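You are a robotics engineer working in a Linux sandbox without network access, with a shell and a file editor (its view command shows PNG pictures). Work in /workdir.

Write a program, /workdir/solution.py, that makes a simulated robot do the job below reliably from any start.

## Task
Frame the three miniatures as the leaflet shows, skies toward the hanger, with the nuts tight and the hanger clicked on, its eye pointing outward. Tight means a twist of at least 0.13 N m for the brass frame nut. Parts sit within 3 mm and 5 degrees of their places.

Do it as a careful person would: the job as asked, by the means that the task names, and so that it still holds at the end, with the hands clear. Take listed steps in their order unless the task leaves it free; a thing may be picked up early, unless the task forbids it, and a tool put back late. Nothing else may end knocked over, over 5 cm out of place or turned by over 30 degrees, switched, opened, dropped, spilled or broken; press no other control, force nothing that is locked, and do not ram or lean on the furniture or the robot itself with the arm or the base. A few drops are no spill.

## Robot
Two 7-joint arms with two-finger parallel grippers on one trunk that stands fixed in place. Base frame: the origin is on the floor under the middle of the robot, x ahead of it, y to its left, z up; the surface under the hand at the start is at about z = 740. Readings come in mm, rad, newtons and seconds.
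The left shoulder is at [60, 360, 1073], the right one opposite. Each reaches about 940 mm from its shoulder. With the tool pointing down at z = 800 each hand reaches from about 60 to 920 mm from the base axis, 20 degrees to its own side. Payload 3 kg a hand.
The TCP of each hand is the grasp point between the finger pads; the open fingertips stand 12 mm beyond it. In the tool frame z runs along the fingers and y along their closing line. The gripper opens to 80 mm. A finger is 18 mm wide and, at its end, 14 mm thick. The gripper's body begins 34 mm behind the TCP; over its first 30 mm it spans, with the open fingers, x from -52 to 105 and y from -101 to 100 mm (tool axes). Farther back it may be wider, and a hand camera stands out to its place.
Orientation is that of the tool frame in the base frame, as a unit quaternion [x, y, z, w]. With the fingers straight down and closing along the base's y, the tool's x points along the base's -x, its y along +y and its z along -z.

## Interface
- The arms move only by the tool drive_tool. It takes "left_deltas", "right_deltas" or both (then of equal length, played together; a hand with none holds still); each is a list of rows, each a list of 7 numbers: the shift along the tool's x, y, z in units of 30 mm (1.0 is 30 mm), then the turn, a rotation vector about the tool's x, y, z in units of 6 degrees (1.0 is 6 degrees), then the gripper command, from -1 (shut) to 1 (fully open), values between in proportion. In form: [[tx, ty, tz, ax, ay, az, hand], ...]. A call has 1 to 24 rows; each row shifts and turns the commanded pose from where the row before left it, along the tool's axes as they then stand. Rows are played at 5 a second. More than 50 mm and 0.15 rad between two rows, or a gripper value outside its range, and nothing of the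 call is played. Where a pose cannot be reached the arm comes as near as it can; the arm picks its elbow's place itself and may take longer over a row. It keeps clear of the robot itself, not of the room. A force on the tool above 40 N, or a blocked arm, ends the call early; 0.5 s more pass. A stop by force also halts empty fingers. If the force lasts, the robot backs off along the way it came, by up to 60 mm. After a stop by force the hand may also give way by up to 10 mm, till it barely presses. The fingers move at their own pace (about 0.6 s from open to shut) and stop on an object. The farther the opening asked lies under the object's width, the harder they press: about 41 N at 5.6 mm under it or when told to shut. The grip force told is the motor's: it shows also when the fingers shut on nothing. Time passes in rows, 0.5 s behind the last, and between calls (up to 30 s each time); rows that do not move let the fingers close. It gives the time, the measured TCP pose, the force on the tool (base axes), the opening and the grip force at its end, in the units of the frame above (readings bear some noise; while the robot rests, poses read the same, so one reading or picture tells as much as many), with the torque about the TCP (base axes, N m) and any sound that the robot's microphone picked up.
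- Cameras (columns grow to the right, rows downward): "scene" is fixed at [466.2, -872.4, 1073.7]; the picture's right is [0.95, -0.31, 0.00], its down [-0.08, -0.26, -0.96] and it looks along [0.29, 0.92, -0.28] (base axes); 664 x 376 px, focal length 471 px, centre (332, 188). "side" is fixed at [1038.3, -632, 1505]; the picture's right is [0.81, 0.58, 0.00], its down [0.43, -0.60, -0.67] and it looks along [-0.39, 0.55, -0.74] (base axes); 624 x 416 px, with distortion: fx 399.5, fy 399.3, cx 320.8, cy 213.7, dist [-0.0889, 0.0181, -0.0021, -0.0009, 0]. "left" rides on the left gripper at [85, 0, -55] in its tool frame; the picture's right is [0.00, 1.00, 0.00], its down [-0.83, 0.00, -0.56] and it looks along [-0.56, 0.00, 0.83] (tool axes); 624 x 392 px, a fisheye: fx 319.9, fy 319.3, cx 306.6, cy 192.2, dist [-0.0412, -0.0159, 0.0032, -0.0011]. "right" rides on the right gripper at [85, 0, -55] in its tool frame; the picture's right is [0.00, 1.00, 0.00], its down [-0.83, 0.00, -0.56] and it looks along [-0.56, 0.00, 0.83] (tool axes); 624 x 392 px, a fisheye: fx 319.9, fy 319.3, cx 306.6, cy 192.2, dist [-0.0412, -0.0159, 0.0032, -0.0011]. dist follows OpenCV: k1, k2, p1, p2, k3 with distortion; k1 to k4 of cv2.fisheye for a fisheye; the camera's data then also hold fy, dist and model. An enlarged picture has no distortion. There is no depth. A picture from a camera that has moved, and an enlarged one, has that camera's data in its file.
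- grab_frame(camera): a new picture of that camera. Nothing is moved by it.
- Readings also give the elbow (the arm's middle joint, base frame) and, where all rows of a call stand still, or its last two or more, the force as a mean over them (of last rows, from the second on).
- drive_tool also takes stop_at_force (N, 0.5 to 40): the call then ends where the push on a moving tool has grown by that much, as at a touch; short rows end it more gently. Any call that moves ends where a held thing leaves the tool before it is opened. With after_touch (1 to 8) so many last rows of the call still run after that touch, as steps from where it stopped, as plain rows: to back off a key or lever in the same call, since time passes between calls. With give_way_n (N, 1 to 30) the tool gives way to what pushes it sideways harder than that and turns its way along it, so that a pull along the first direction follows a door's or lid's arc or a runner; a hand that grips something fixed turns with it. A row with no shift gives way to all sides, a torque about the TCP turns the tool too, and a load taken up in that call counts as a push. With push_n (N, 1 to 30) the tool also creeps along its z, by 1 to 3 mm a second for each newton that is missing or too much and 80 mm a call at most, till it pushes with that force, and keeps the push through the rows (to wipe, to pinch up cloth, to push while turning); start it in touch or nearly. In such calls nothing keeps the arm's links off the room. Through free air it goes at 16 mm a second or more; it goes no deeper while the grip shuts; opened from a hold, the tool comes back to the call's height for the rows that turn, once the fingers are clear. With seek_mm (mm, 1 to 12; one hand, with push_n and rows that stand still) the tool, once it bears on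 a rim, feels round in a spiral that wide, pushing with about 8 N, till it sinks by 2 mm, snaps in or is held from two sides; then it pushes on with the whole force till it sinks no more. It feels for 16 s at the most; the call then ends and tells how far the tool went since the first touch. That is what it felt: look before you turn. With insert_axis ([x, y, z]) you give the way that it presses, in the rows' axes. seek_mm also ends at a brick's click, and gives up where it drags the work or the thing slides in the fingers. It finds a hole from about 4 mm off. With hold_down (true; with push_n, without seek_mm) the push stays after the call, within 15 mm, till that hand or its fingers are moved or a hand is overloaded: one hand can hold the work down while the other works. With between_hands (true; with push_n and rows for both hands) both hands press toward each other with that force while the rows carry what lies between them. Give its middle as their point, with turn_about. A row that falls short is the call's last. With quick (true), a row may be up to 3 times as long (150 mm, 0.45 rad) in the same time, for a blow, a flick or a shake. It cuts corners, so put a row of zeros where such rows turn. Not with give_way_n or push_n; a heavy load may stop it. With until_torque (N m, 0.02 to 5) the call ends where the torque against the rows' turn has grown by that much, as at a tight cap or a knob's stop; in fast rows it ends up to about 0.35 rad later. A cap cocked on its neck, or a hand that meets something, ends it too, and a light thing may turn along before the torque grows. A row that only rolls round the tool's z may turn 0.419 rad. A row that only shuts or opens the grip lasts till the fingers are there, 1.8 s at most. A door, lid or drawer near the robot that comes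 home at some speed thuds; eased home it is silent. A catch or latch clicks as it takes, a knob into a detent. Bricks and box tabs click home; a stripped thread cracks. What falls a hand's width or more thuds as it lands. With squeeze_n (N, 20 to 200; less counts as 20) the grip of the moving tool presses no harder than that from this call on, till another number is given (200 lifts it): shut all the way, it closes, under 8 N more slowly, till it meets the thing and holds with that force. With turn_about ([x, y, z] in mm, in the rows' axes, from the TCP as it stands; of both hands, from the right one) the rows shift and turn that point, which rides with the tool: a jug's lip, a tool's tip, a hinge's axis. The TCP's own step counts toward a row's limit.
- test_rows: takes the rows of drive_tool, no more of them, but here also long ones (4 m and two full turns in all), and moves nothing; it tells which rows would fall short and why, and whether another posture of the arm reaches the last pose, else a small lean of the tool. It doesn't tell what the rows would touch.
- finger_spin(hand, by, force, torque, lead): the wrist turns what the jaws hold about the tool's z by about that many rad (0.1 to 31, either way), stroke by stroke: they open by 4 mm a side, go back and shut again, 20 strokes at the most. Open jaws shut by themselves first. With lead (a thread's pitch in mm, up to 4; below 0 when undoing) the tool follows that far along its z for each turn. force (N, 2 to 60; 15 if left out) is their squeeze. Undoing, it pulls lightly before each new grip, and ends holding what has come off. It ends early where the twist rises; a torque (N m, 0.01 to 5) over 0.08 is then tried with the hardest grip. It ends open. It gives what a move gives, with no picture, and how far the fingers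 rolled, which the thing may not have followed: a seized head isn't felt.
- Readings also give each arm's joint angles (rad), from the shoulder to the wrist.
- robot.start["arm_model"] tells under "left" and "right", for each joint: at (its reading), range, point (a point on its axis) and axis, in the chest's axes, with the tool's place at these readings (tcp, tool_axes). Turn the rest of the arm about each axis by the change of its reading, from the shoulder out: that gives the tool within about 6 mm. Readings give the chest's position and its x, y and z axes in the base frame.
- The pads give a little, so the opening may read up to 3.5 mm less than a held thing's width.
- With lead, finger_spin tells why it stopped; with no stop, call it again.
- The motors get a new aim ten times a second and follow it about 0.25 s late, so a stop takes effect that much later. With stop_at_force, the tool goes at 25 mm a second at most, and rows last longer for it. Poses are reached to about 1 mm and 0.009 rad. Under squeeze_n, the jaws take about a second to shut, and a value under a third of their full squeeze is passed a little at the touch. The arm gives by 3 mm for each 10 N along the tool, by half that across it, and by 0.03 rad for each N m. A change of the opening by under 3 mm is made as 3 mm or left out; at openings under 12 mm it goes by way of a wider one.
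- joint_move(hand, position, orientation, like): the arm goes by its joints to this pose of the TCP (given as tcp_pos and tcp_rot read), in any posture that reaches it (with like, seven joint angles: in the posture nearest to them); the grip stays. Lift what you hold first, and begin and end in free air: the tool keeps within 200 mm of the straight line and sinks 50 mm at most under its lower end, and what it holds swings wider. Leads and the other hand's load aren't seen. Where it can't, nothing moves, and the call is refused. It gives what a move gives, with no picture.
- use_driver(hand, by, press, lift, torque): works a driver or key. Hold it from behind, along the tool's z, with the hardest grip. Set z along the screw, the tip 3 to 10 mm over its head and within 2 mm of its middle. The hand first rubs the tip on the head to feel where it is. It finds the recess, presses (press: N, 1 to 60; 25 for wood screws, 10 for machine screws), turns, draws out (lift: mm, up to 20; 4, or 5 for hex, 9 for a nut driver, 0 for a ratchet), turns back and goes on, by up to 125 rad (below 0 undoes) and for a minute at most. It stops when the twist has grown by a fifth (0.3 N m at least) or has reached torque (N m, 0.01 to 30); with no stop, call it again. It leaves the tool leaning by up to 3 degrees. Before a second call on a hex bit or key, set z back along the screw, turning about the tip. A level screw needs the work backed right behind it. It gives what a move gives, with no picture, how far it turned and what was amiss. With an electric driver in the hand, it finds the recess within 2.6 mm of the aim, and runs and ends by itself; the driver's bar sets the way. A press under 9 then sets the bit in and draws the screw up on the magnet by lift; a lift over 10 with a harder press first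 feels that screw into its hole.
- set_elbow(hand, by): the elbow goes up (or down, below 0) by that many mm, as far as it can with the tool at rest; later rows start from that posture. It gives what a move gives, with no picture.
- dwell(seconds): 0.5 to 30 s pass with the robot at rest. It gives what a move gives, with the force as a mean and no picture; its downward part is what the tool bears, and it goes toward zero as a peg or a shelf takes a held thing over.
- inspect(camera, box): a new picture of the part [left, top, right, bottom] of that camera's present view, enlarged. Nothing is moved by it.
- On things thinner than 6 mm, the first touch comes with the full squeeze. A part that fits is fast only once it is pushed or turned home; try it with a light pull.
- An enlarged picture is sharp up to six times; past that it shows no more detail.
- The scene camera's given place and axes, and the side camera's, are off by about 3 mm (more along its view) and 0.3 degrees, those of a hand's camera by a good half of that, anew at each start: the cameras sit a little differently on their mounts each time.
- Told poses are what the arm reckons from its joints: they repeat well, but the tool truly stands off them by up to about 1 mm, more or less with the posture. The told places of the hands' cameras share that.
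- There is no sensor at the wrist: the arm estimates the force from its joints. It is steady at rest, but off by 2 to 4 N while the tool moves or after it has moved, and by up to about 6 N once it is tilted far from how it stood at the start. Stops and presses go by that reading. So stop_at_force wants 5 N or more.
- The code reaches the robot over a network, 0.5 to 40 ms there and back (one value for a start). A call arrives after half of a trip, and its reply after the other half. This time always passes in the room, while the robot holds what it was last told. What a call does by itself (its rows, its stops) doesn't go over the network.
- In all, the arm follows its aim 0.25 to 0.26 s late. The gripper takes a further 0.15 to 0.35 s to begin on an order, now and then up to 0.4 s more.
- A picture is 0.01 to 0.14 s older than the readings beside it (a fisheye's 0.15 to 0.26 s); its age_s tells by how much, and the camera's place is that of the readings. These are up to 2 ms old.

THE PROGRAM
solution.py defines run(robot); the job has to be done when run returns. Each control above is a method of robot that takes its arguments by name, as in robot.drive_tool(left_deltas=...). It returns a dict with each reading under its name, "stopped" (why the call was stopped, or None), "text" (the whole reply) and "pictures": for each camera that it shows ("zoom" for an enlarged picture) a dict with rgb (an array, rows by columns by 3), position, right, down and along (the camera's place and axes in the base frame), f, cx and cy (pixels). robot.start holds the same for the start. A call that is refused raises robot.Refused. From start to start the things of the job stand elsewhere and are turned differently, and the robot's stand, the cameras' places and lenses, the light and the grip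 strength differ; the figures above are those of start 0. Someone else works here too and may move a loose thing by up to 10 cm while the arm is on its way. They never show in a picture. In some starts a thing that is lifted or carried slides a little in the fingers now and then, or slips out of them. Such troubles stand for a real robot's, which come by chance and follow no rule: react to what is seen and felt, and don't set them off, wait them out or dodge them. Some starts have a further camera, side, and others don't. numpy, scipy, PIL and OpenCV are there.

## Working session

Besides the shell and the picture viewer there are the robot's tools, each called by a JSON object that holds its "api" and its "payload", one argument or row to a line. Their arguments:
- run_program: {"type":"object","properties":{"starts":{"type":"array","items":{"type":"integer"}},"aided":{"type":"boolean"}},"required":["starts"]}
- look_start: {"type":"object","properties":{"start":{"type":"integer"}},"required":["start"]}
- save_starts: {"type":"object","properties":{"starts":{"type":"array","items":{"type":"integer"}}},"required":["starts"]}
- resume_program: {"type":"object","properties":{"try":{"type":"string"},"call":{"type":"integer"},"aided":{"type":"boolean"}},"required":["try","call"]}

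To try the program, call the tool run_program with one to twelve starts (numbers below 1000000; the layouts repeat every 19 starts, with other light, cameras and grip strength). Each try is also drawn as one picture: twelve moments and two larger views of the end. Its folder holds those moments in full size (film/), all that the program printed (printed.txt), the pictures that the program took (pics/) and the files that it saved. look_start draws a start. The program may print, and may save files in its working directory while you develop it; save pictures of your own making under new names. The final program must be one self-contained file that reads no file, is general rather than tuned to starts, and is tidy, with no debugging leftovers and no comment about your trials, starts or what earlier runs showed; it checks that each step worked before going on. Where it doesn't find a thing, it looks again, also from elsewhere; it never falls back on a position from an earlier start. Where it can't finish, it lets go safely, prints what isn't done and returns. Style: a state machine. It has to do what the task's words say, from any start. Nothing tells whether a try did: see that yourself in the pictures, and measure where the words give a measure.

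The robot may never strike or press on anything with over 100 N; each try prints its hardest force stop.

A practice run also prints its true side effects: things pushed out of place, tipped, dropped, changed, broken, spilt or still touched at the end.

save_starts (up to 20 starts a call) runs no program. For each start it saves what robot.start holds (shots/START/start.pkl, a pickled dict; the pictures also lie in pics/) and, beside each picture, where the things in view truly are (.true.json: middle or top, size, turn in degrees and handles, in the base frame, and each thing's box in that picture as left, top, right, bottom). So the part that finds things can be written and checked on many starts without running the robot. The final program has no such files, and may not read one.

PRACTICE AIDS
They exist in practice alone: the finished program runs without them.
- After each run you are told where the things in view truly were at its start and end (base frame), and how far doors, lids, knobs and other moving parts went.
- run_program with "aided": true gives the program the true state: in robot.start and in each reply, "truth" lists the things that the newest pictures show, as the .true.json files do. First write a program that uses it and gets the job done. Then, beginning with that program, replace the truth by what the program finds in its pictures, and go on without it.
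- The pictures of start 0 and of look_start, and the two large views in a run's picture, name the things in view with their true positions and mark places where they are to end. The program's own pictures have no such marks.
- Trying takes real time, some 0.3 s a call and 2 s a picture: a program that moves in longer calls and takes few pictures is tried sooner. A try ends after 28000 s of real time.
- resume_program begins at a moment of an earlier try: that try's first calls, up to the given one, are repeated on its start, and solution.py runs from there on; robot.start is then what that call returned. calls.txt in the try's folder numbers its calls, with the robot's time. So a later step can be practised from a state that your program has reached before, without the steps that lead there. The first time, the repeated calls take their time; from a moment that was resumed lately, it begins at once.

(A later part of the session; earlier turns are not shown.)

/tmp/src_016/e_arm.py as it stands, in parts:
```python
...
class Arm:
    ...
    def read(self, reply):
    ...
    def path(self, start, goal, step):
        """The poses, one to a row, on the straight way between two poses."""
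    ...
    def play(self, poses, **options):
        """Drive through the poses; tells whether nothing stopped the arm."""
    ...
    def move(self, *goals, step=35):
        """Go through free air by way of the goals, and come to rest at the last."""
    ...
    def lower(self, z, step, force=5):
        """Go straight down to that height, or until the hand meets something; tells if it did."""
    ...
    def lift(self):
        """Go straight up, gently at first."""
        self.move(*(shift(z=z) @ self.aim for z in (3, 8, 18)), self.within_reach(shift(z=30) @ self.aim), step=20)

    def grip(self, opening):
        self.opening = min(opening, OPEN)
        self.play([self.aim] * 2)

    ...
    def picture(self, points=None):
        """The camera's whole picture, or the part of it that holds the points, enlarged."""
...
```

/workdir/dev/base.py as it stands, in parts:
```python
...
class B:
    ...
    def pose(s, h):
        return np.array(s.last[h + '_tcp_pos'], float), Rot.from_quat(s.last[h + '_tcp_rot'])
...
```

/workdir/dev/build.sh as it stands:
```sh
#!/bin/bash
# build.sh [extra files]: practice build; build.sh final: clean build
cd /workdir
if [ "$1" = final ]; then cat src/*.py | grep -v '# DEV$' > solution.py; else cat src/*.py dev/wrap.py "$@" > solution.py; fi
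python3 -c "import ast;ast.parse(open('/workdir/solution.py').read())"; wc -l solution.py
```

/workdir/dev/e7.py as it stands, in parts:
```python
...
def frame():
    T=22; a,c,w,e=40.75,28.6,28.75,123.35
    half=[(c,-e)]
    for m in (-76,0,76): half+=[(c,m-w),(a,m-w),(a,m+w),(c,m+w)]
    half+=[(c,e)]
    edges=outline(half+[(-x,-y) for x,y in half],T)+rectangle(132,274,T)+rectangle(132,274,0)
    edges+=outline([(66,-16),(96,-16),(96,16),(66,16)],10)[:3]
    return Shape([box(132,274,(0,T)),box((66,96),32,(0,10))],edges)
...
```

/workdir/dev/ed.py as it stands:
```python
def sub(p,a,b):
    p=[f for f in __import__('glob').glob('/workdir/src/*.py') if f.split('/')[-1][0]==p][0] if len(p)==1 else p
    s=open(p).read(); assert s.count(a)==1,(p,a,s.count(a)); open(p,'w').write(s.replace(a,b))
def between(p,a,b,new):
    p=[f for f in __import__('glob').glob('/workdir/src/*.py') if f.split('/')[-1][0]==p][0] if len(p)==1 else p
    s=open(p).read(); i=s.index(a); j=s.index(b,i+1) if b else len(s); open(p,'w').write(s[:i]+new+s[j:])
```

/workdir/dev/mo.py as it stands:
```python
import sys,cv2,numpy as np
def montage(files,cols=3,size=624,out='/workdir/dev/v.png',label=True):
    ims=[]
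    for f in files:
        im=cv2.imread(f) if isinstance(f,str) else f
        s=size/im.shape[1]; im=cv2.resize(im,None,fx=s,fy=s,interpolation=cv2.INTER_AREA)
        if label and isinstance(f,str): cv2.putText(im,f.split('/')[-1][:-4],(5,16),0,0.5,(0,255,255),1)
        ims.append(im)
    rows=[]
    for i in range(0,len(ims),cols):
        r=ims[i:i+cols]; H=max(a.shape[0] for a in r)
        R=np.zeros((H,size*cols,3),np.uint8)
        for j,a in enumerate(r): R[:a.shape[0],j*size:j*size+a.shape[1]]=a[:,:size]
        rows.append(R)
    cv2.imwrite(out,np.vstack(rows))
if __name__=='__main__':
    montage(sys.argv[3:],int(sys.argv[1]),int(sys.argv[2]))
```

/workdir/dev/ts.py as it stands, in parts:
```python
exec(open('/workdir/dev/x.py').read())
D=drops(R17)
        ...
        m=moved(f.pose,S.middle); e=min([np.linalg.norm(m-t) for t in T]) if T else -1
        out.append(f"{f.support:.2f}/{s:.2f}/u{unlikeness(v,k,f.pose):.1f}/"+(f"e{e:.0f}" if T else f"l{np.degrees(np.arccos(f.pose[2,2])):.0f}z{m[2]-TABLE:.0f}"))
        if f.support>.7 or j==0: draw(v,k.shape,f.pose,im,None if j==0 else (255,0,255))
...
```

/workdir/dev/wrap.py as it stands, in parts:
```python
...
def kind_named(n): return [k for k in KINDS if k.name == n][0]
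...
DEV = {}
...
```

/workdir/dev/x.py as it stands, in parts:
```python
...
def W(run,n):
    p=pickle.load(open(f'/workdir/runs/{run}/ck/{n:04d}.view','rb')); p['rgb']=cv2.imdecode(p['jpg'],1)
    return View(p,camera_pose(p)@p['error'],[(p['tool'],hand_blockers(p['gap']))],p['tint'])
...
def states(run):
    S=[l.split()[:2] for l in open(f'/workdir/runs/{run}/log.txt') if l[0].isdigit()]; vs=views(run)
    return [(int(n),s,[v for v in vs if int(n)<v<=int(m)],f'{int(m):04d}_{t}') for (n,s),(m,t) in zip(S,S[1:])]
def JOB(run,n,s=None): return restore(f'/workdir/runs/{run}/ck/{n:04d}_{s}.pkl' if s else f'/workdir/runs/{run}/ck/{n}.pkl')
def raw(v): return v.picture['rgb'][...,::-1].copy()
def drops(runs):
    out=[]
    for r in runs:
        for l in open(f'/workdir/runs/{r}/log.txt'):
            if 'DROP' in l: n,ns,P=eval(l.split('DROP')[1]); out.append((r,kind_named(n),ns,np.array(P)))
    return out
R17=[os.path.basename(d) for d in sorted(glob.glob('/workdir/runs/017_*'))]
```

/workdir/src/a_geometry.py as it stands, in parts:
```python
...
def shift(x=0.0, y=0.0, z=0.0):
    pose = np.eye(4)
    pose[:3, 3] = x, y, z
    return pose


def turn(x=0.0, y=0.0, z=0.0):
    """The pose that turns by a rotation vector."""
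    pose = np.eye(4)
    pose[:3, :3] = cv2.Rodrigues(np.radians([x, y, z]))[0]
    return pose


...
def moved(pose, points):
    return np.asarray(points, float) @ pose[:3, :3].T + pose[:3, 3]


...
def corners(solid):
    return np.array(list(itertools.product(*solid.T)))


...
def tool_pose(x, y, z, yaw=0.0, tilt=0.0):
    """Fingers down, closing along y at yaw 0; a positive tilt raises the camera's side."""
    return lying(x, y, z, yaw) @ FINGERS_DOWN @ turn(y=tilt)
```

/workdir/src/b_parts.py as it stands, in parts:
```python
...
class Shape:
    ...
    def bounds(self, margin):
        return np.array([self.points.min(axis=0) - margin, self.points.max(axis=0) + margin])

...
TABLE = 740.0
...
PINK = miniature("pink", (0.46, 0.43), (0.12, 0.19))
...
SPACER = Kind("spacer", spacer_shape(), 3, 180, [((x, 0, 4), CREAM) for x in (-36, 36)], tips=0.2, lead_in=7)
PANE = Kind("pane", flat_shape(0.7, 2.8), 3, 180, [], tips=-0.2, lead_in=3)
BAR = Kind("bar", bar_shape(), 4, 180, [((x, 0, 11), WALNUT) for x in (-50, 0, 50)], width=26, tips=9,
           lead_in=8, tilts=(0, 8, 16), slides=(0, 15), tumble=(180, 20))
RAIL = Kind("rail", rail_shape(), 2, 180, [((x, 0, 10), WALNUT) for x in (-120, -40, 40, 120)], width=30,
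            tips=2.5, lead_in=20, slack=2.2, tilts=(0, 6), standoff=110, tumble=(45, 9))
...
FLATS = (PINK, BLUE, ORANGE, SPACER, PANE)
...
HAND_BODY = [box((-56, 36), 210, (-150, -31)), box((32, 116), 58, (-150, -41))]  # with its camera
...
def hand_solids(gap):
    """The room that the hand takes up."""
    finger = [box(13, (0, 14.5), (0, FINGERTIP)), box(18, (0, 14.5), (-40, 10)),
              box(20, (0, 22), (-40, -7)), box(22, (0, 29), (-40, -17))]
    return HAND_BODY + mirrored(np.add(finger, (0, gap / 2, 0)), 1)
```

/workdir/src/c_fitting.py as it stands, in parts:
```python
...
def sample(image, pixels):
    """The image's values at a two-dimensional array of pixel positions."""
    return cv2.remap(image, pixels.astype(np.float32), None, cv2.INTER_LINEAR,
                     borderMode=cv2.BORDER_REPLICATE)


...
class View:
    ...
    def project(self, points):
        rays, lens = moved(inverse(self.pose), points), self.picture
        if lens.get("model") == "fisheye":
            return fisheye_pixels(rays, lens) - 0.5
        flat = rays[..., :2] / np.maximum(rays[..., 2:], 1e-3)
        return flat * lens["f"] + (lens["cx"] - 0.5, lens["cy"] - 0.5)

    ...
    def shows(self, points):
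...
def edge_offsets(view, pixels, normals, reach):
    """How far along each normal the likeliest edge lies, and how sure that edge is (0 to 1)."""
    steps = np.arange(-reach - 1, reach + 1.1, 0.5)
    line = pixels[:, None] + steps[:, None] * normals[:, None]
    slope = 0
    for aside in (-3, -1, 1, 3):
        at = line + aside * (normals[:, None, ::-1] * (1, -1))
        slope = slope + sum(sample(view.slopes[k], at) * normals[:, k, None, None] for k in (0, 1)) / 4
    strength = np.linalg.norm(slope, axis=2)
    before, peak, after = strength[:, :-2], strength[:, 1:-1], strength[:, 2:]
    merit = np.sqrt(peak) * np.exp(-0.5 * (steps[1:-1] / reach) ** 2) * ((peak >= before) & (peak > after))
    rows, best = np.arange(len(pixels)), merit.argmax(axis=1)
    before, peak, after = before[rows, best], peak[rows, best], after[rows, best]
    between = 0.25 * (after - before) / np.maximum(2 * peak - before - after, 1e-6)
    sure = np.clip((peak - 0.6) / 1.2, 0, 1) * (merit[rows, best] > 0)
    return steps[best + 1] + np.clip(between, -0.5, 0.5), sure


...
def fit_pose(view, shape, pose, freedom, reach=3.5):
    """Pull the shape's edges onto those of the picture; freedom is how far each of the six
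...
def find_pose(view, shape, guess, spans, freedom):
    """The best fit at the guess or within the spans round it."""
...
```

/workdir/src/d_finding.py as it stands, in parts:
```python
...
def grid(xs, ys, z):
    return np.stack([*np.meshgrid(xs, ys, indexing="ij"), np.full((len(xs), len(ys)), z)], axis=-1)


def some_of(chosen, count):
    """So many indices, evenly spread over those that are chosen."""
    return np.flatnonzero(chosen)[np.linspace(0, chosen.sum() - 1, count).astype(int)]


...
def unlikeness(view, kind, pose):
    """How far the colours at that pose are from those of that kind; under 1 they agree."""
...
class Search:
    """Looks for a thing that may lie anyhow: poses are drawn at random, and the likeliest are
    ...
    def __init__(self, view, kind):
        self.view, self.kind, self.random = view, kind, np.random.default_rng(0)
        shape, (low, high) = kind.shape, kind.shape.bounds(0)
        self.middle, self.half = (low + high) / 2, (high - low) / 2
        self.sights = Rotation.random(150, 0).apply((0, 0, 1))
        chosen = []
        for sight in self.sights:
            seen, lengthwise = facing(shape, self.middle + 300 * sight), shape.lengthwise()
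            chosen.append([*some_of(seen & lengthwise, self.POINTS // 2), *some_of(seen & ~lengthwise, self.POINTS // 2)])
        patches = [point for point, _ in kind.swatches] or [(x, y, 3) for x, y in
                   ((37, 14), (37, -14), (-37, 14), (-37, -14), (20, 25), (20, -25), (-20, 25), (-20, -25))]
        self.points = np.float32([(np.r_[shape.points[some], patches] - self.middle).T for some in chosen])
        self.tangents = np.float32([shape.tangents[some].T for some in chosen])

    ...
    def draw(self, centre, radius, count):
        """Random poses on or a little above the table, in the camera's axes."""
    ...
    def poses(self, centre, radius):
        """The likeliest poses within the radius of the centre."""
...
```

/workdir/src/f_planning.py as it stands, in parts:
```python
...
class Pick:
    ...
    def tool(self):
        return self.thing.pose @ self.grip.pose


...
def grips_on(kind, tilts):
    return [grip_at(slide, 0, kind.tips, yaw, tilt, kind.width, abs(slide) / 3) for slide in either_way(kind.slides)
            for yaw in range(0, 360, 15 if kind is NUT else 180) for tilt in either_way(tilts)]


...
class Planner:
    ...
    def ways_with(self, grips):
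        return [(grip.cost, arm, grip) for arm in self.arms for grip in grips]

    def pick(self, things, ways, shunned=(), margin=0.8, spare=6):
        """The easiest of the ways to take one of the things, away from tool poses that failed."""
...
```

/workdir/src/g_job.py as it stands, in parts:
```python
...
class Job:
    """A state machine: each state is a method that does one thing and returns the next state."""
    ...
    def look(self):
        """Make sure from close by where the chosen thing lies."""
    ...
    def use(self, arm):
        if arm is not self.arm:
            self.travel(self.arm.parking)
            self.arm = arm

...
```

```bash
cd /workdir && export OMP_NUM_THREADS=1; python3 dev/ts.py '[i for i,d in enumerate(D) if d[1] in (NUT,HANGER)]' 0 7
```

```text
5 nut 6+0s 0.91/1.10/u0.5/l2z40 0.65/0.78/u0.3/l71z14 0.64/1.02/u0.5/l50z35 0.62/0.77/u1.2/l51z10
6 nut 5+1s 0.81/1.07/u0.5/l1z6 0.76/0.81/u0.3/l90z16 0.69/0.84/u0.3/l87z50 0.67/0.97/u0.5/l40z10
7 hang 5+1s 0.82/0.99/u0.4/l3z8 0.74/0.86/u0.3/l47z20 0.73/0.91/u0.3/l47z23 0.72/0.86/u0.4/l48z27
10 nut 6+1s 0.92/1.10/u0.4/l2z4 0.83/0.91/u0.9/l79z33 0.79/0.80/u0.6/l60z20 0.73/0.96/u0.4/l70z9
11 nut 6+1s 0.90/1.08/u0.4/l1z26 0.81/0.86/u0.7/l104z13 0.77/0.81/u0.4/l82z17 0.76/0.88/u0.8/l75z10
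15 hang 5+1s 0.77/0.79/u0.3/l64z31 0.70/0.86/u0.3/l86z10 0.65/0.84/u0.7/l126z24 0.65/0.89/u0.7/l60z29
18 nut 5+0s 0.83/1.05/u0.5/l178z24 0.62/0.85/u0.4/l121z27 0.60/0.86/u0.4/l101z29 0.59/0.88/u0.6/l167z7
19 nut 5+0s 0.85/1.02/u0.1/l179z8 0.79/0.98/u0.7/l177z22 0.62/0.96/u0.4/l171z31 0.58/0.85/u0.3/l58z11
21 hang 5+1s 0.79/0.97/u0.3/l2z8 0.67/0.89/u0.3/l69z13 0.66/0.91/u0.0/l121z36 0.61/0.79/u0.1/l55z11
26 nut 6+1s 0.70/0.80/u0.7/l119z34 0.64/0.93/u0.4/l66z18 0.57/0.76/u1.6/l60z30 0.57/0.76/u1.1/l99z23
32 hang 5+1s 0.72/0.89/u0.2/l54z17 0.68/0.82/u0.2/l131z18 0.66/0.83/u0.2/l88z25 0.63/0.93/u0.3/l53z30
35 nut 6+1s 0.83/1.08/u0.4/l2z5 0.69/0.98/u0.4/l15z25 0.69/1.01/u0.4/l49z8 0.61/1.00/u0.3/l3z27
39 hang 5+1s 0.83/0.97/u0.4/l23z23 0.83/0.82/u0.3/l54z12 0.75/0.87/u0.3/l54z21 0.74/0.85/u0.4/l54z24
45 nut 6+1s 0.80/1.05/u0.4/l4z56 0.61/1.02/u0.4/l26z47 0.56/0.85/u0.5/l103z28 0.51/0.80/u0.4/l93z36
47 hang 5+1s 0.78/0.85/u0.4/l50z17 0.75/0.86/u0.4/l50z14 0.75/0.87/u0.4/l49z12 0.73/0.87/u0.4/l50z30
52 nut 6+1s 0.82/0.82/u0.4/l70z30 0.74/0.90/u0.5/l69z16 0.72/0.79/u0.4/l116z19 0.70/0.81/u0.4/l91z11
53 nut 5+1s 0.91/0.91/u0.6/l105z23 0.81/0.89/u0.6/l75z34 0.73/0.87/u0.3/l111z34 0.72/0.86/u0.2/l76z27
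54 nut 5+0s 0.92/1.08/u0.3/l46z8 0.72/0.88/u0.4/l71z16 0.69/0.99/u0.4/l88z13 0.61/0.83/u0.7/l41z47
57 nut 6+1s 0.79/1.03/u0.4/l2z7 0.76/1.03/u0.3/l31z6 0.67/0.82/u0.2/l93z22 0.63/0.80/u0.3/l83z11
59 nut 5+1s 0.88/0.95/u0.6/l91z27 0.74/0.89/u0.6/l107z16 0.69/0.84/u0.6/l59z12 0.63/0.85/u0.3/l111z23
61 nut 7+1s 0.94/1.08/u0.3/l10z5 0.92/1.10/u0.3/l1z26 0.72/1.02/u0.3/l12z41 0.67/0.95/u0.3/l15z52
```

```bash
cd /workdir && export OMP_NUM_THREADS=1; python3 - <<'E'
exec(open('dev/ed.py').read())
sub('d','''            chosen.append([*some_of(seen & lengthwise, self.POINTS // 2), *some_of(seen & ~lengthwise, self.POINTS // 2)])
''','''            groups = [group for group in (seen & lengthwise, seen & ~lengthwise) if group.any()]
            chosen.append(np.concatenate([some_of(group, self.POINTS // len(groups)) for group in groups]))
''')
between('c','''    slope = 0
    for aside''','''    before, peak, after = strength''','''    tangents = normals[:, ::-1] * (1, -1)
    slopes = [np.mean([sample(slope, line + aside * tangents[:, None]) for aside in (-3, -1, 1, 3)], axis=0)
              for slope in view.slopes]
    strength, slant = (np.linalg.norm(np.einsum("kpsc,pk->psc", slopes, way), axis=2) for way in (normals, tangents))
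''')
sub('c','''    sure = np.clip((peak - 0.6) / 1.2, 0, 1) * (merit[rows, best] > 0)
''','''    sure = np.clip((peak - 1.7 * slant[rows, best + 1] - 0.2) / 1.2, 0, 1) * (merit[rows, best] > 0)
''')
E
cat > dev/ts2.py <<'E'
exec(open('/workdir/dev/x.py').read())
D=drops(R17); which=int(sys.argv[1]); out={}
for i,(r,k,ns,P) in enumerate(D):
    if len(sys.argv)>2 and not eval(sys.argv[2]): continue
    v=W(r,ns[which]); S=Search(v,k); c=np.r_[P[:2,3],TABLE+15]
    out[i]=list(S.poses(c,110))
old=pickle.load(open(f'/tmp/cand{which}.pkl','rb')) if os.path.exists(f'/tmp/cand{which}.pkl') else {}
pickle.dump({**old,**out},open(f'/tmp/cand{which}.pkl','wb'))
E
(python3 dev/ts2.py 0 & python3 dev/ts2.py 1; wait)
cat > dev/ts3.py <<'E'
exec(open('/workdir/dev/x.py').read())
D=drops(R17); C=[pickle.load(open(f'/tmp/cand{w}.pkl','rb')) for w in (0,1)]
def truths(v,k): return [np.array(t['centre']) for t in v.picture['truth'] if k.name.split()[0] in t['name']]
ims=[]
for i in eval(sys.argv[1]):
    r,k,ns,P=D[i]; vs=[W(r,n) for n in ns]; mid=k.shape.bounds(0).mean(0); line=[]
    for w,v in enumerate(vs):
        F=[]
        for p,s in C[w][i]:
            f=fit_pose(v,k.shape,p,(2,2,2,4,4,k.swing)); f.u=unlikeness(v,k,f.pose); f.s=s
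            f.m=f.support*np.sqrt(v.shows(moved(f.pose,k.shape.points)).mean())-0.25*max(0,f.u-0.7); F.append(f)
        F.sort(key=lambda f:-f.m-f.s); G=[]
        for f in F:
            if all(np.linalg.norm(v.project(moved(f.pose,mid))-v.project(moved(g.pose,mid)))>16 for g in G): G.append(f)
        T=truths(v,k); im=raw(v); out=[]
        for j,f in enumerate(G[:3]):
            m=moved(f.pose,mid); e=min([np.linalg.norm(m-t) for t in T]) if T else -1
            out.append(f"{f.m*100:.0f}/{f.s*100:.0f}/"+(('T' if e<6 else f"e{e:.0f}") if T else f"l{np.degrees(np.arccos(f.pose[2,2])):.0f}z{m[2]-TABLE:.0f}"))
            draw(v,k.shape,f.pose,im,None if j==0 else (255,0,255))
        line.append(' '.join(out))
        cv2.putText(im,f'{i}',(10,50),0,1.8,(255,255,0),4)
        if len(sys.argv)>3 and str(w) in sys.argv[3]: ims.append(im)
    print(i,k.name[:4],' | '.join(line),flush=True)
if len(sys.argv)>2: montage(ims,int(sys.argv[2]),1900//int(sys.argv[2]))
E
python3 dev/ts3.py 'sorted(range(len(D)),key=lambda i:KINDS.index(D[i][1]))'
```

```text
22 rail 79/78/T 43/96/e94 43/96/e88 | 88/87/T 50/93/e96 49/87/e98
27 rail 83/86/e102 48/100/e28 55/87/T | 46/102/e20 58/88/e10 66/80/e23
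44 rail 99/112/e43 92/107/e50 94/104/e38 | 90/104/e32 88/94/e19 87/92/e66
50 rail 92/102/T 79/88/e82 48/98/e70 | 97/107/T 77/93/e23 71/92/e54
60 rail 81/93/e100 87/85/T 79/86/e90 | 90/96/e6 64/92/e54 59/82/e143
1 bar 68/95/T 69/78/e48 57/77/e70 | 83/105/T 62/91/e78 58/95/e94
3 bar 91/106/T 76/99/T 62/90/e31 | 95/105/T 86/107/T 61/85/e61
4 bar 87/101/T 80/101/T 80/101/T | 84/103/T 83/102/T 80/103/T
12 bar 92/101/T 47/79/e31 35/85/e43 | 89/104/T 53/87/e25 54/75/e66
13 bar 86/97/T 86/83/e126 44/78/e102 | 87/91/T 52/80/e19 48/82/e29
14 bar 73/93/T 57/80/e22 50/76/e12 | 86/103/T 77/92/e126 81/79/e129
20 bar 84/96/T 44/79/e66 44/74/e25 | 78/82/T 56/76/e90 47/79/e91
23 bar 78/88/T 52/82/e29 49/82/e12 | 86/97/T 80/70/T 60/78/e64
24 bar 88/101/T 63/73/e69 55/79/e8 | 76/98/T 50/79/e12 42/86/e26
28 bar 71/92/T 54/87/e129 51/85/e147 | 78/87/T 62/79/e13 53/77/e77
31 bar 91/87/T 53/79/e85 44/86/e72 | 78/86/T 57/85/e100 54/83/e144
36 bar 59/88/e6 59/77/e151 51/74/e82 | 76/86/T 48/75/e157 42/73/e150
37 bar 77/98/T 56/80/e160 53/78/e138 | 84/100/T 52/83/e11 49/84/e151
41 bar 66/90/e194 62/88/e200 53/89/e157 | 63/90/e171 65/88/e125 62/90/e184
42 bar 83/105/T 79/93/T 63/100/e31 | 81/100/T 72/97/T 51/91/e125
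43 bar 78/104/T 78/103/T 54/78/e30 | 88/101/T 69/97/T 67/87/e117
46 bar 99/104/T 65/99/T 53/84/e27 | 82/105/T 66/88/T 52/74/e32
51 bar 82/102/T 48/85/e11 49/83/e23 | 78/96/T 73/76/e18 59/84/e121
55 bar 58/76/e157 56/71/e109 58/68/e186 | 61/83/e186 60/82/e173 50/91/e200
56 bar 75/103/T 53/86/e22 48/82/e24 | 84/98/T 56/82/e118 52/85/e18
58 bar 91/98/T 72/95/T 63/78/e76 | 83/103/T 71/97/T 57/89/e32
0 pink 90/102/T 89/95/e79 79/98/e36 | 99/91/T 64/86/e21 67/81/e10
25 blue 64/95/e10 62/82/e17 53/82/e18 | 79/86/T 70/90/e11 56/78/e22
33 blue 73/100/T 52/96/T 57/75/e18 | 90/98/T 61/84/e8 59/85/e18
34 oran 71/97/T 63/94/e6 60/87/e24 | 93/104/T 67/89/e11 60/89/e29
2 spac 96/105/T 89/91/e90 83/90/e83 | 88/106/T 69/84/e117 66/84/e73
30 spac 87/106/T 78/92/e123 78/81/e120 | 79/110/T 88/82/e137 70/90/e30
8 pane 95/107/e40 92/106/T 81/104/e115 | 90/108/T 83/104/e39 79/102/e116
9 pane 99/107/e39 79/101/e39 59/91/e65 | 100/109/e38 85/106/e36 65/98/e16
16 pane 97/109/T 96/105/e76 88/106/T | 97/107/T 82/105/e74 83/98/e153
17 pane 96/108/T 88/101/T 81/95/e80 | 91/105/T 83/102/e77 79/99/T
29 pane 81/111/T 69/97/e105 62/88/e91 | 93/107/T 78/99/e110 56/94/e74
38 pane 67/97/e127 67/92/e124 60/97/e83 | 81/100/T 83/97/e127 67/89/e72
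40 pane 70/100/T 74/95/e77 66/93/e53 | 81/99/T 81/98/T 75/98/e72
48 pane 81/105/e80 80/105/T 71/103/T | 82/106/T 84/104/T 82/104/e76
49 pane 96/108/T 93/106/e139 81/106/e64 | 87/104/e64 80/109/T 82/105/e139
5 nut 92/110/l2z40 50/90/l61z25 56/81/l71z16 | 93/115/l0z39 68/101/l72z45 54/88/l58z17
6 nut 81/107/l1z6 64/81/l90z17 49/88/l96z8 | 84/107/l1z6 78/93/l1z7 58/84/l92z29
10 nut 91/110/l2z4 68/91/l79z33 67/80/l60z20 | 99/112/l0z6 96/114/l0z4 77/90/l71z40
11 nut 85/108/l1z26 71/90/l105z26 71/88/l75z8 | 97/110/l0z24 58/110/l3z17 72/83/l65z45
18 nut 81/105/l178z24 52/95/l63z14 | 83/102/l179z22 61/90/l92z36 67/84/l122z54
19 nut 84/102/l179z8 77/98/l177z22 46/88/l82z12 | 86/108/l179z2 73/101/l178z22 44/90/l84z14
26 nut 53/93/l66z18 54/78/l66z12 54/73/l69z12 | 49/91/l126z14 51/80/l54z15 47/81/l78z10
35 nut 83/108/l2z5 57/100/l3z26 48/89/l60z36 | 86/106/l14z4 60/83/l90z19 51/88/l101z23
45 nut 80/105/l4z56 52/85/l102z29 47/84/l75z11 | 79/107/l4z52 41/91/l55z11 44/78/l123z15
52 nut 61/88/l65z26 62/86/l93z25 56/89/l68z15 | 62/92/l93z14 68/85/l134z36 50/92/l88z8
53 nut 71/91/l105z23 65/93/l97z11 68/83/l82z23 | 68/93/l76z9 67/88/l123z8 65/87/l96z11
54 nut 88/108/l46z8 62/99/l88z13 45/87/l55z46 | 89/104/l47z9 70/92/l57z9 68/84/l48z30
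57 nut 79/107/l2z8 57/82/l90z23 52/82/l111z27 | 93/106/l16z5 72/92/l92z25 45/94/l83z37
59 nut 78/95/l91z27 56/84/l59z12 48/86/l114z31 | 72/102/l91z22 65/98/l91z13 61/86/l93z8
61 nut 94/108/l10z5 92/110/l1z26 52/85/l105z43 | 95/111/l1z29 87/112/l1z6 78/96/l98z13
7 hang 73/99/l2z8 66/91/l47z22 69/86/l47z20 | 70/90/l2z9 59/97/l94z17 69/86/l111z41
15 hang 66/86/l86z10 60/89/l60z29 64/79/l64z31 | 66/83/l93z9 57/81/l49z25 57/80/l134z14
21 hang 77/101/l1z8 53/91/l121z36 55/89/l69z12 | 87/108/l11z9 62/96/l113z30 63/93/l171z8
32 hang 70/89/l54z17 57/93/l53z31 59/90/l54z18 | 54/93/l70z21 52/90/l74z14 54/88/l105z36
39 hang 77/97/l23z23 71/90/l54z13 71/87/l54z21 | 77/96/l24z24 65/89/l87z18 59/91/l87z26
47 hang 59/102/l154z12 73/86/l50z14 73/85/l50z17 | 76/100/l15z9 76/95/l95z34 73/96/l95z22
```

```bash
cd /workdir && export OMP_NUM_THREADS=1; cat > dev/looks.py <<'E'
exec(open('/workdir/dev/x.py').read())
def good_looks():
    f='/tmp/good_looks.pkl'
    if not os.path.exists(f):
        out=[]
        for r in [f'016_start{s}' for s in (39,41,43,55,91,47,56)]+R17:
            st=states(r)
            for a,b,c in zip(st,st[1:],st[2:]):
                if a[1]=='look' and b[1]=='grasp' and c[1]=='carry' and a[2]:
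                    J=JOB(r,a[3]); out.append((r,a[2][-1],J.pick.thing.kind.name,J.pick.thing.pose))
        pickle.dump(out,open(f,'wb'))
    return pickle.load(open(f,'rb'))
if __name__=='__main__':
    import collections; d=collections.defaultdict(list)
    for r,n,k,P in good_looks():
        k=kind_named(k); v=W(r,n); f=fit_pose(v,k.shape,P,(3,3,2,3,3,k.swing)); d[k.name].append((f.support,unlikeness(v,k,f.pose),r,n,f.pose))
    ims=[]
    for k,L in d.items():
        L.sort(key=lambda a:a[0]); s=np.array([a[0] for a in L]); print(k,len(L),s[:6],np.median(s),'u',np.sort([a[1] for a in L])[-3:])
        if k in('bar','nut','hanger','spacer'):
            for a in (L[0],L[len(L)//3]): ims.append(draw(W(*a[2:4]),kind_named(k).shape,a[4]))
    montage(ims,4,480)
E
python3 dev/looks.py
```

```text
pink miniature 16 [0.99 0.99 0.99 0.99 0.99 0.99] 0.9938271604938271 u [0.32 0.33 0.34]
blue miniature 13 [0.97 0.97 0.98 0.98 0.99 0.99] 0.9876543209876543 u [0.59 0.59 0.59]
orange miniature 13 [0.93 0.93 0.94 0.94 0.95 0.95] 0.9624987027117069 u [0.28 0.31 0.33]
spacer 36 [0.86 0.87 0.88 0.89 0.9  0.9 ] 0.9296116504854368 u [0.13 0.14 0.16]
pane 30 [0.91 0.92 0.92 0.93 0.93 0.94] 0.9476793774927583 u [0.07 0.09 0.09]
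bar 32 [0.71 0.75 0.77 0.8  0.8  0.81] 0.8923604825501542 u [0.57 0.57 0.68]
rail 12 [0.45 0.87 0.89 0.9  0.9  0.9 ] 0.9042097107438016 u [0.45 0.46 0.87]
nut 21 [0.67 0.78 0.8  0.84 0.84 0.85] 0.8748876909254268 u [0.53 0.65 0.75]
hanger 7 [0.62 0.83 0.87 0.9  0.91 0.91] 0.8988208162437344 u [0.29 0.35 0.41]
```

View /workdir/dev/v.png

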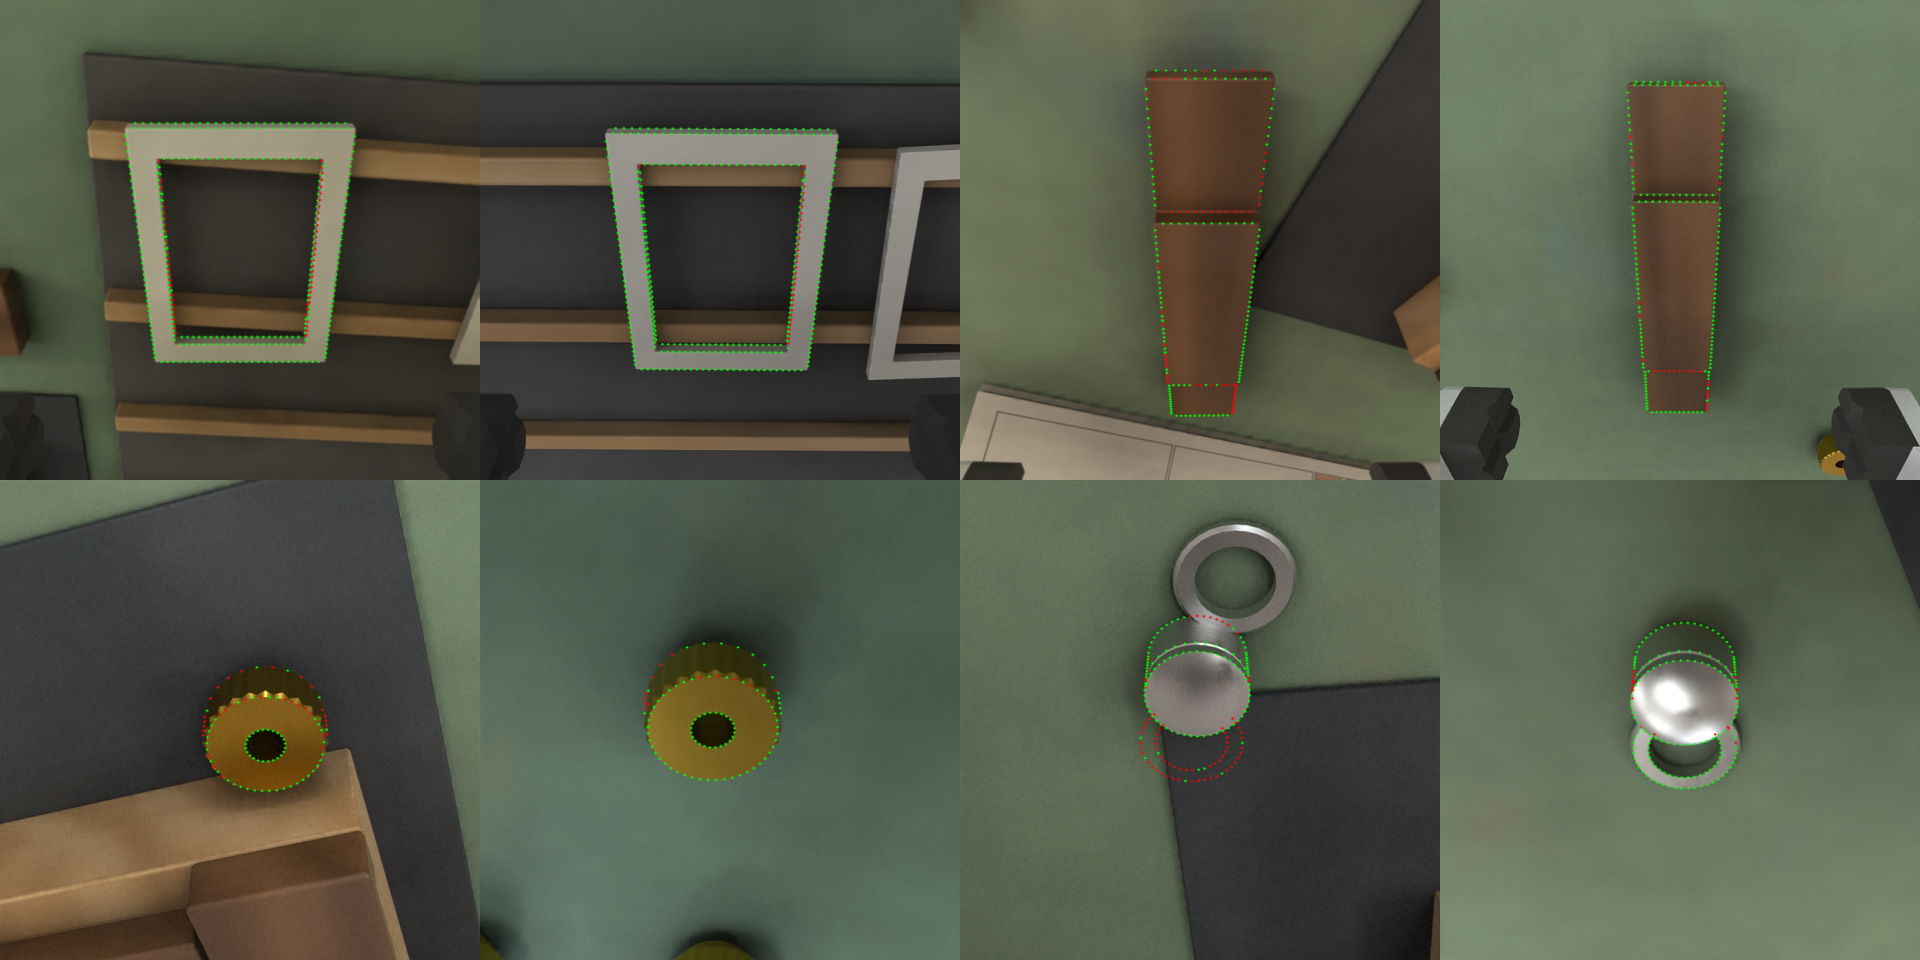

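```bash
cd /workdir && export OMP_NUM_THREADS=1; python3 - <<'E'
exec(open('dev/x.py').read())
import collections; d=collections.defaultdict(list)
for r in [f'016_start{s}' for s in (38,39,41,43,55,91,47,56)]+R17:
    for a in states(r):
        if a[1]=='check' and a[2] and 'tick' in a[3]:
            J=JOB(r,a[3]); k,seat=J.step
            if k in (SPACER,PANE):
                v=W(r,a[2][-1]); P=J.scene.frame.pose@shift(0,seat[1,3],19)
                g=moved(P,grid(np.arange(-38,38.1,.7),np.arange(-26,26.1,.7),2)); rgb=sample(v.image,v.project(g))+5
                lo,hi=rgb.min(2),rgb.max(2); K=np.ones((7,7))
                d[k.name].append((np.percentile(lo,1)/np.percentile(hi,99),np.percentile(cv2.erode(lo,K)/cv2.dilate(hi,K),1)))
for k,L in d.items(): L=np.sort(L,0); print(k,len(L),L[[0,1,len(L)//2,-2,-1]].T)
E
```

```text
spacer 39 [[0.11 0.12 0.21 0.23 0.24]
 [0.1  0.11 0.18 0.23 0.23]]
pane 33 [[0.4  0.41 0.46 0.52 0.54]
 [0.41 0.41 0.47 0.54 0.55]]
```

```bash
cd /workdir && export OMP_NUM_THREADS=1; cat > dev/e11.py <<'E'
def examine(view, thing): return find_pose(view, thing.kind.shape, thing.pose, (7, 7, 5, 0, 0, thing.kind.swing), (3, 3, 2, 0, 0, thing.kind.swing)).pose
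def tr(kind, t): return min([(t['centre'], t['yaw']) for t in DEV['truth'] if kind.name.split()[0] in t['name']], key=lambda c: np.hypot(*(c[0] - t.pose[:3, 3])[:2]))
def plan(self):
    for kind, deep in ((RAIL, 1.5), (RAIL, 3), (PINK, 1.5), (PANE, 1.5), (SPACER, 2), (BAR, 2)):
        t = min((t for t in self.scene.loose if t.kind is kind), key=lambda t: t.pose[0, 3] + t.pose[1, 3] * (kind in FLATS))
        self.pick = self.planner.pick([t], self.planner.ways_with(grips_on(t.kind, (0,)))); self.look(); arm = self.arm; b = tr(kind, t)
        arm.grip(max(0, t.kind.width - 29)); arm.move(shift(z=18) @ self.pick.tool); arm.lower(self.pick.tool[2, 3] - 2, step=1.2)
        arm.play([shift(z=-deep) @ arm.aim] * 2); f = arm.force
        arm.play(arm.path(arm.aim, shift(y=-15) @ arm.aim, 2)); g = arm.force; arm.lift(); arm.move(shift(z=80) @ self.pick.tool); arm.look(); print('pressdrag', t.kind.name, deep, f, g, b, tr(kind, t))
        t.pose = shift(y=tr(kind, t)[0][1] - b[0][1]) @ t.pose
    self.use(self.arms[1]); arm = self.arm; arm.opening = 21
    for tilt, roll in [(t, 0) for t in (0, 20, 35, 45, 50, 55, 62, -20, -27, -33, -40)] + [(0, r) for r in (10, 20, 26, 32)]:
        P = tool_pose(520, -440, 790, tilt=tilt) @ turn(x=roll); arm.move(shift(z=25) @ arm.aim, shift(z=30) @ P, P); arm.lower(735, step=1.2)
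        low = [min(moved(arm.pose, corners(s))[:, 2].min() for s in S) - 740 for S in (hand_solids(21)[2:], HAND_BODY)]
        print(tilt, roll, round(arm.pose[2, 3], 1), np.round(low, 1))
        if tilt in (50, -27): cv2.imwrite(f'hand{tilt}.png', self.robot.inspect(camera='scene', box=[130, 270, 370, 376])['pictures']['zoom']['rgb'][..., ::-1])
    arm.lift()
Job.plan = plan
E
dev/build.sh dev/e11.py && python3 -c "import solution"; cat runs/016*/log.txt runs/017*/log.txt | grep held | tr -d '[]' | awk '{m=0; for(i=3;i<=8;i++) if($i*$i>m) m=$i*$i; if(m>3||$2<0.7) print}' | head -30
```

```text
1633 solution.py
   held 0.61 -0.94 -0.44  0.35  0.03  0.12 -0.05
   held 0.46  0.21 -0.03  0.86  0.03  3.24 -0.13
   held 0.54  1.4  -0.33  2.17  0.07  2.12 -0.26
   held 0.52  0.15 -0.42  1.02  0.01  1.65 -0.2 
   held 0.5 -0.26 -0.06  0.12  0.11  1.38 -0.38
   held 0.51 0.8  0.29 1.12  0.13  1.59 -0.16
   held 0.59  0.84 -0.25  2.76 -0.   -1.68  0.23
   held 0.51 0.32 0.17 2.54 -0.01  0.4  -0.08
   held 0.52 0.2  0.12 0.71 -0.01 -0.04 -0.16
   held 0.52 -0.41 -0.05  0.25  0.   -0.32 -0.09
   held 0.53  0.17  0.38 -0.17 -0.01 -0.09  0.05
   held 0.48 -1.12  0.05  0.34 0.02 0.13 0.26
   held 0.66  1.04 -0.53  2.18 -0.03  3.21 -0.65
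   held 0.62  0.19 -0.29  0.28  0.02  1.85 -0.38
   held 0.63 0.18 0.22 1.07  0.    1.04 -0.28
   held 0.66  0.11 -0.18  0.81  0.01  0.42 -0.08
   held 0.67 -0.61 -0.06  0.08  0.    0.05 -0.12
   held 0.67 0.4  0.22 0.01 0.27 0.01 0.23
   held 0.68  0.04 -0.16 -0.44  0.05 -0.08  0.  
   held 0.89 -0.22 -0.03 -2.59  0.23 -0.07  0.05
   held 0.65 -0.27 -0.64  0.    0.26 -0.03 -0.14
   held 0.65 -0.19  0.06  0.   0.05 0.   0.02
   held 0.69 -0.31 -0.18 -0.56  0.05 -0.35  0.  
   held 0.76  4.19  0.04 -3.1  0.1  2.11 0.46
   held 0.69 -1.8  -0.5  -1.55  0.02  3.74 -0.05
   held 0.83 -2.64  0.66  1.23  0.02  0.59 -0.46
   held 0.85 -2.3  -1.23 -0.62 0.02 1.27 0.06
   held 0.71  2.23 -0.2   0.71 -0.43 -3.74 -0.31
   held 0.63  0.83 -0.38  0.01 -0.04 -0.04  0.04
   held 0.84 0.42 0.03 1.9  -0.28 -0.8  -0.08
```

{"api": "run_program", "payload": {
  "starts": [4],
  "aided": true
}}

```text
start 4: the program ran to its end; ended at 538 s after 241 calls; force stops 3, the hardest at 40 N; side effects: none; picture: runs/018_start4/film.png
truly, at the start (base frame, mm): frame back middle [590.0, 200.0, 763.0], turned -90.0 degrees; pink dawn miniature middle [514.0, 519.0, 754.0], turned -87.0 degrees; cream spacer middle [403.0, 598.0, 754.0], turned -90.0 degrees; clear pane middle [627.0, 598.0, 753.0], turned -90.0 degrees; blue noon miniature middle [515.0, 422.0, 754.0], turned -90.0 degrees; cream spacer middle [398.0, 514.0, 754.0], turned -89.0 degrees; clear pane middle [629.0, 502.0, 753.0], turned -87.0 degrees; orange dusk miniature middle [511.0, 604.0, 754.0], turned -85.0 degrees; cream spacer middle [407.0, 410.0, 754.0], turned -89.0 degrees; clear pane middle [627.0, 413.0, 753.0], turned -89.0 degrees; short frame bar middle [585.0, -7.0, 748.0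], turned -117.0 degrees; short frame bar middle [600.0, -78.0, 748.0], turned -91.0 degrees; short frame bar middle [768.0, -94.0, 748.0], turned 112.0 degrees; short frame bar middle [687.0, -166.0, 748.0], turned -91.0 degrees; long frame rail middle [346.0, 224.0, 745.0], turned -90.0 degrees; long frame rail middle [430.0, 215.0, 745.0], turned -90.0 degrees
truly, at the end (base frame, mm): frame back middle [590.0, 200.0, 763.0], turned -90.0 degrees; pink dawn miniature middle [512.0, 489.0, 754.0], turned -87.0 degrees; cream spacer middle [403.0, 598.0, 754.0], turned -90.0 degrees; clear pane middle [627.0, 598.0, 753.0], turned -90.0 degrees; blue noon miniature middle [515.0, 422.0, 754.0], turned -90.0 degrees; cream spacer middle [398.0, 514.0, 754.0], turned -89.0 degrees; clear pane middle [629.0, 502.0, 753.0], turned -87.0 degrees; orange dusk miniature middle [511.0, 604.0, 754.0], turned -85.0 degrees; cream spacer middle [407.0, 407.0, 754.0], turned -89.0 degrees; clear pane middle [628.0, 390.0, 753.0], turned -89.0 degrees; short frame bar middle [584.0, -36.0, 749.0], turned -116.0 degrees; short frame bar middle [599.0, -83.0, 748.0], turned -102.0 degrees; short frame bar middle [768.0, -94.0, 748.0], turned 112.0 degrees; short frame bar middle [687.0, -166.0, 748.0], turned -91.0 degrees; long frame rail middle [345.0, 166.0, 745.0], turned -90.0 degrees; long frame rail middle [430.0, 215.0, 745.0], turned -90.0 degrees
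pressdrag rail 1.5 [-0.9 -0.5  4.2] [0.1 2.4 3. ] ([346.0, 224.0, 745.0], -90.0) ([346.0, 209.0, 745.0], -90.0)
pressdrag rail 3 [-0.5  1.3  9.5] [-1.   4.1  9.5] ([346.0, 209.0, 745.0], -90.0) ([346.0, 195.0, 745.0], -90.0)
pressdrag pink miniature 1.5 [-1.5 -0.1  3.3] [0.1 2.8 4.7] ([514.0, 519.0, 754.0], -87.0) ([513.0, 504.0, 754.0], -87.0)
pressdrag pane 1.5 [-0.7  0.5  2.1] [-1.   2.7  3.5] ([627.0, 413.0, 753.0], -89.0) ([627.0, 400.0, 753.0], -89.0)
pressdrag spacer 2 [-1.  -0.2  6.1] [-1.2 -0.6  4.8] ([407.0, 410.0, 754.0], -89.0) ([407.0, 408.0, 754.0], -89.0)
pressdrag bar 2 [-2.5  0.6  5.4] [-0.8  3.8  4.4] ([585.0, -7.0, 748.0], -117.0) ([584.0, -22.0, 749.0], -117.0)
0 0 752.2 [-0.3 42.7]
20 0 754.4 [ 0.5 23.9]
35 0 755.0 [1.1 7.8]
45 0 754.9 [ 1.4 -3.4]
50 0 754.6 [ 1.3 -8.7]
55 0 757.1 [  3.9 -12. ]
62 0 764.7 [ 12.  -10.4]
-20 0 754.5 [ 0.5 14.1]
-27 0 754.9 [ 0.8 -0.2]
Setback: the right arm fell short of its goal (out of reach).
pressdrag rail 1.5 [-0.7  0.3  4.1] [-0.6  4.5  7.8] ([346.0, 195.0, 745.0], -90.0) ([345.0, 181.0, 745.0], -90.0)
pressdrag rail 3 [-1.5  1.9 12.2] [ 0.8  4.8 10. ] ([345.0, 181.0, 745.0], -90.0) ([345.0, 166.0, 745.0], -90.0)
pressdrag pink miniature 1.5 [-0.9  0.4  2.3] [-0.1  2.8  4.2] ([513.0, 504.0, 754.0], -87.0) ([512.0, 489.0, 754.0], -87.0)
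pressdrag pane 1.5 [-1.1  0.5  4.9] [-0.8  3.2  5.7] ([627.0, 400.0, 753.0], -89.0) ([628.0, 390.0, 753.0], -89.0)
pressdrag spacer 2 [-0.8 -0.4  8.3] [-1.3  0.9  1. ] ([407.0, 408.0, 754.0], -89.0) ([407.0, 407.0, 754.0], -89.0)
pressdrag bar 2 [-1.6  0.7  4.7] [0.7 2.8 4.3] ([584.0, -22.0, 749.0], -117.0) ([584.0, -36.0, 749.0], -116.0)
0 0 752.5 [ 0.1 43.2]
20 0 754.8 [ 0.9 24.5]
35 0 755.2 [1.3 8.5]
45 0 755.2 [ 1.8 -2.5]
50 0 755.0 [ 1.6 -8.5]
55 0 756.9 [  3.8 -11.3]
62 0 764.9 [ 12.2 -10.2]
-20 0 755.2 [ 1.3 13.9]
-27 0 755.1 [ 1.1 -1. ]
-33 0 755.4 [  1.4 -12.9]
-40 0 762.6 [  8.8 -19.4]
0 10 756.5 [-0.  28.8]
0 20 760.5 [ 0.3 13.4]
0 26 762.1 [-0.   3.9]
0 32 763.8 [ 0.  -5.7]
```

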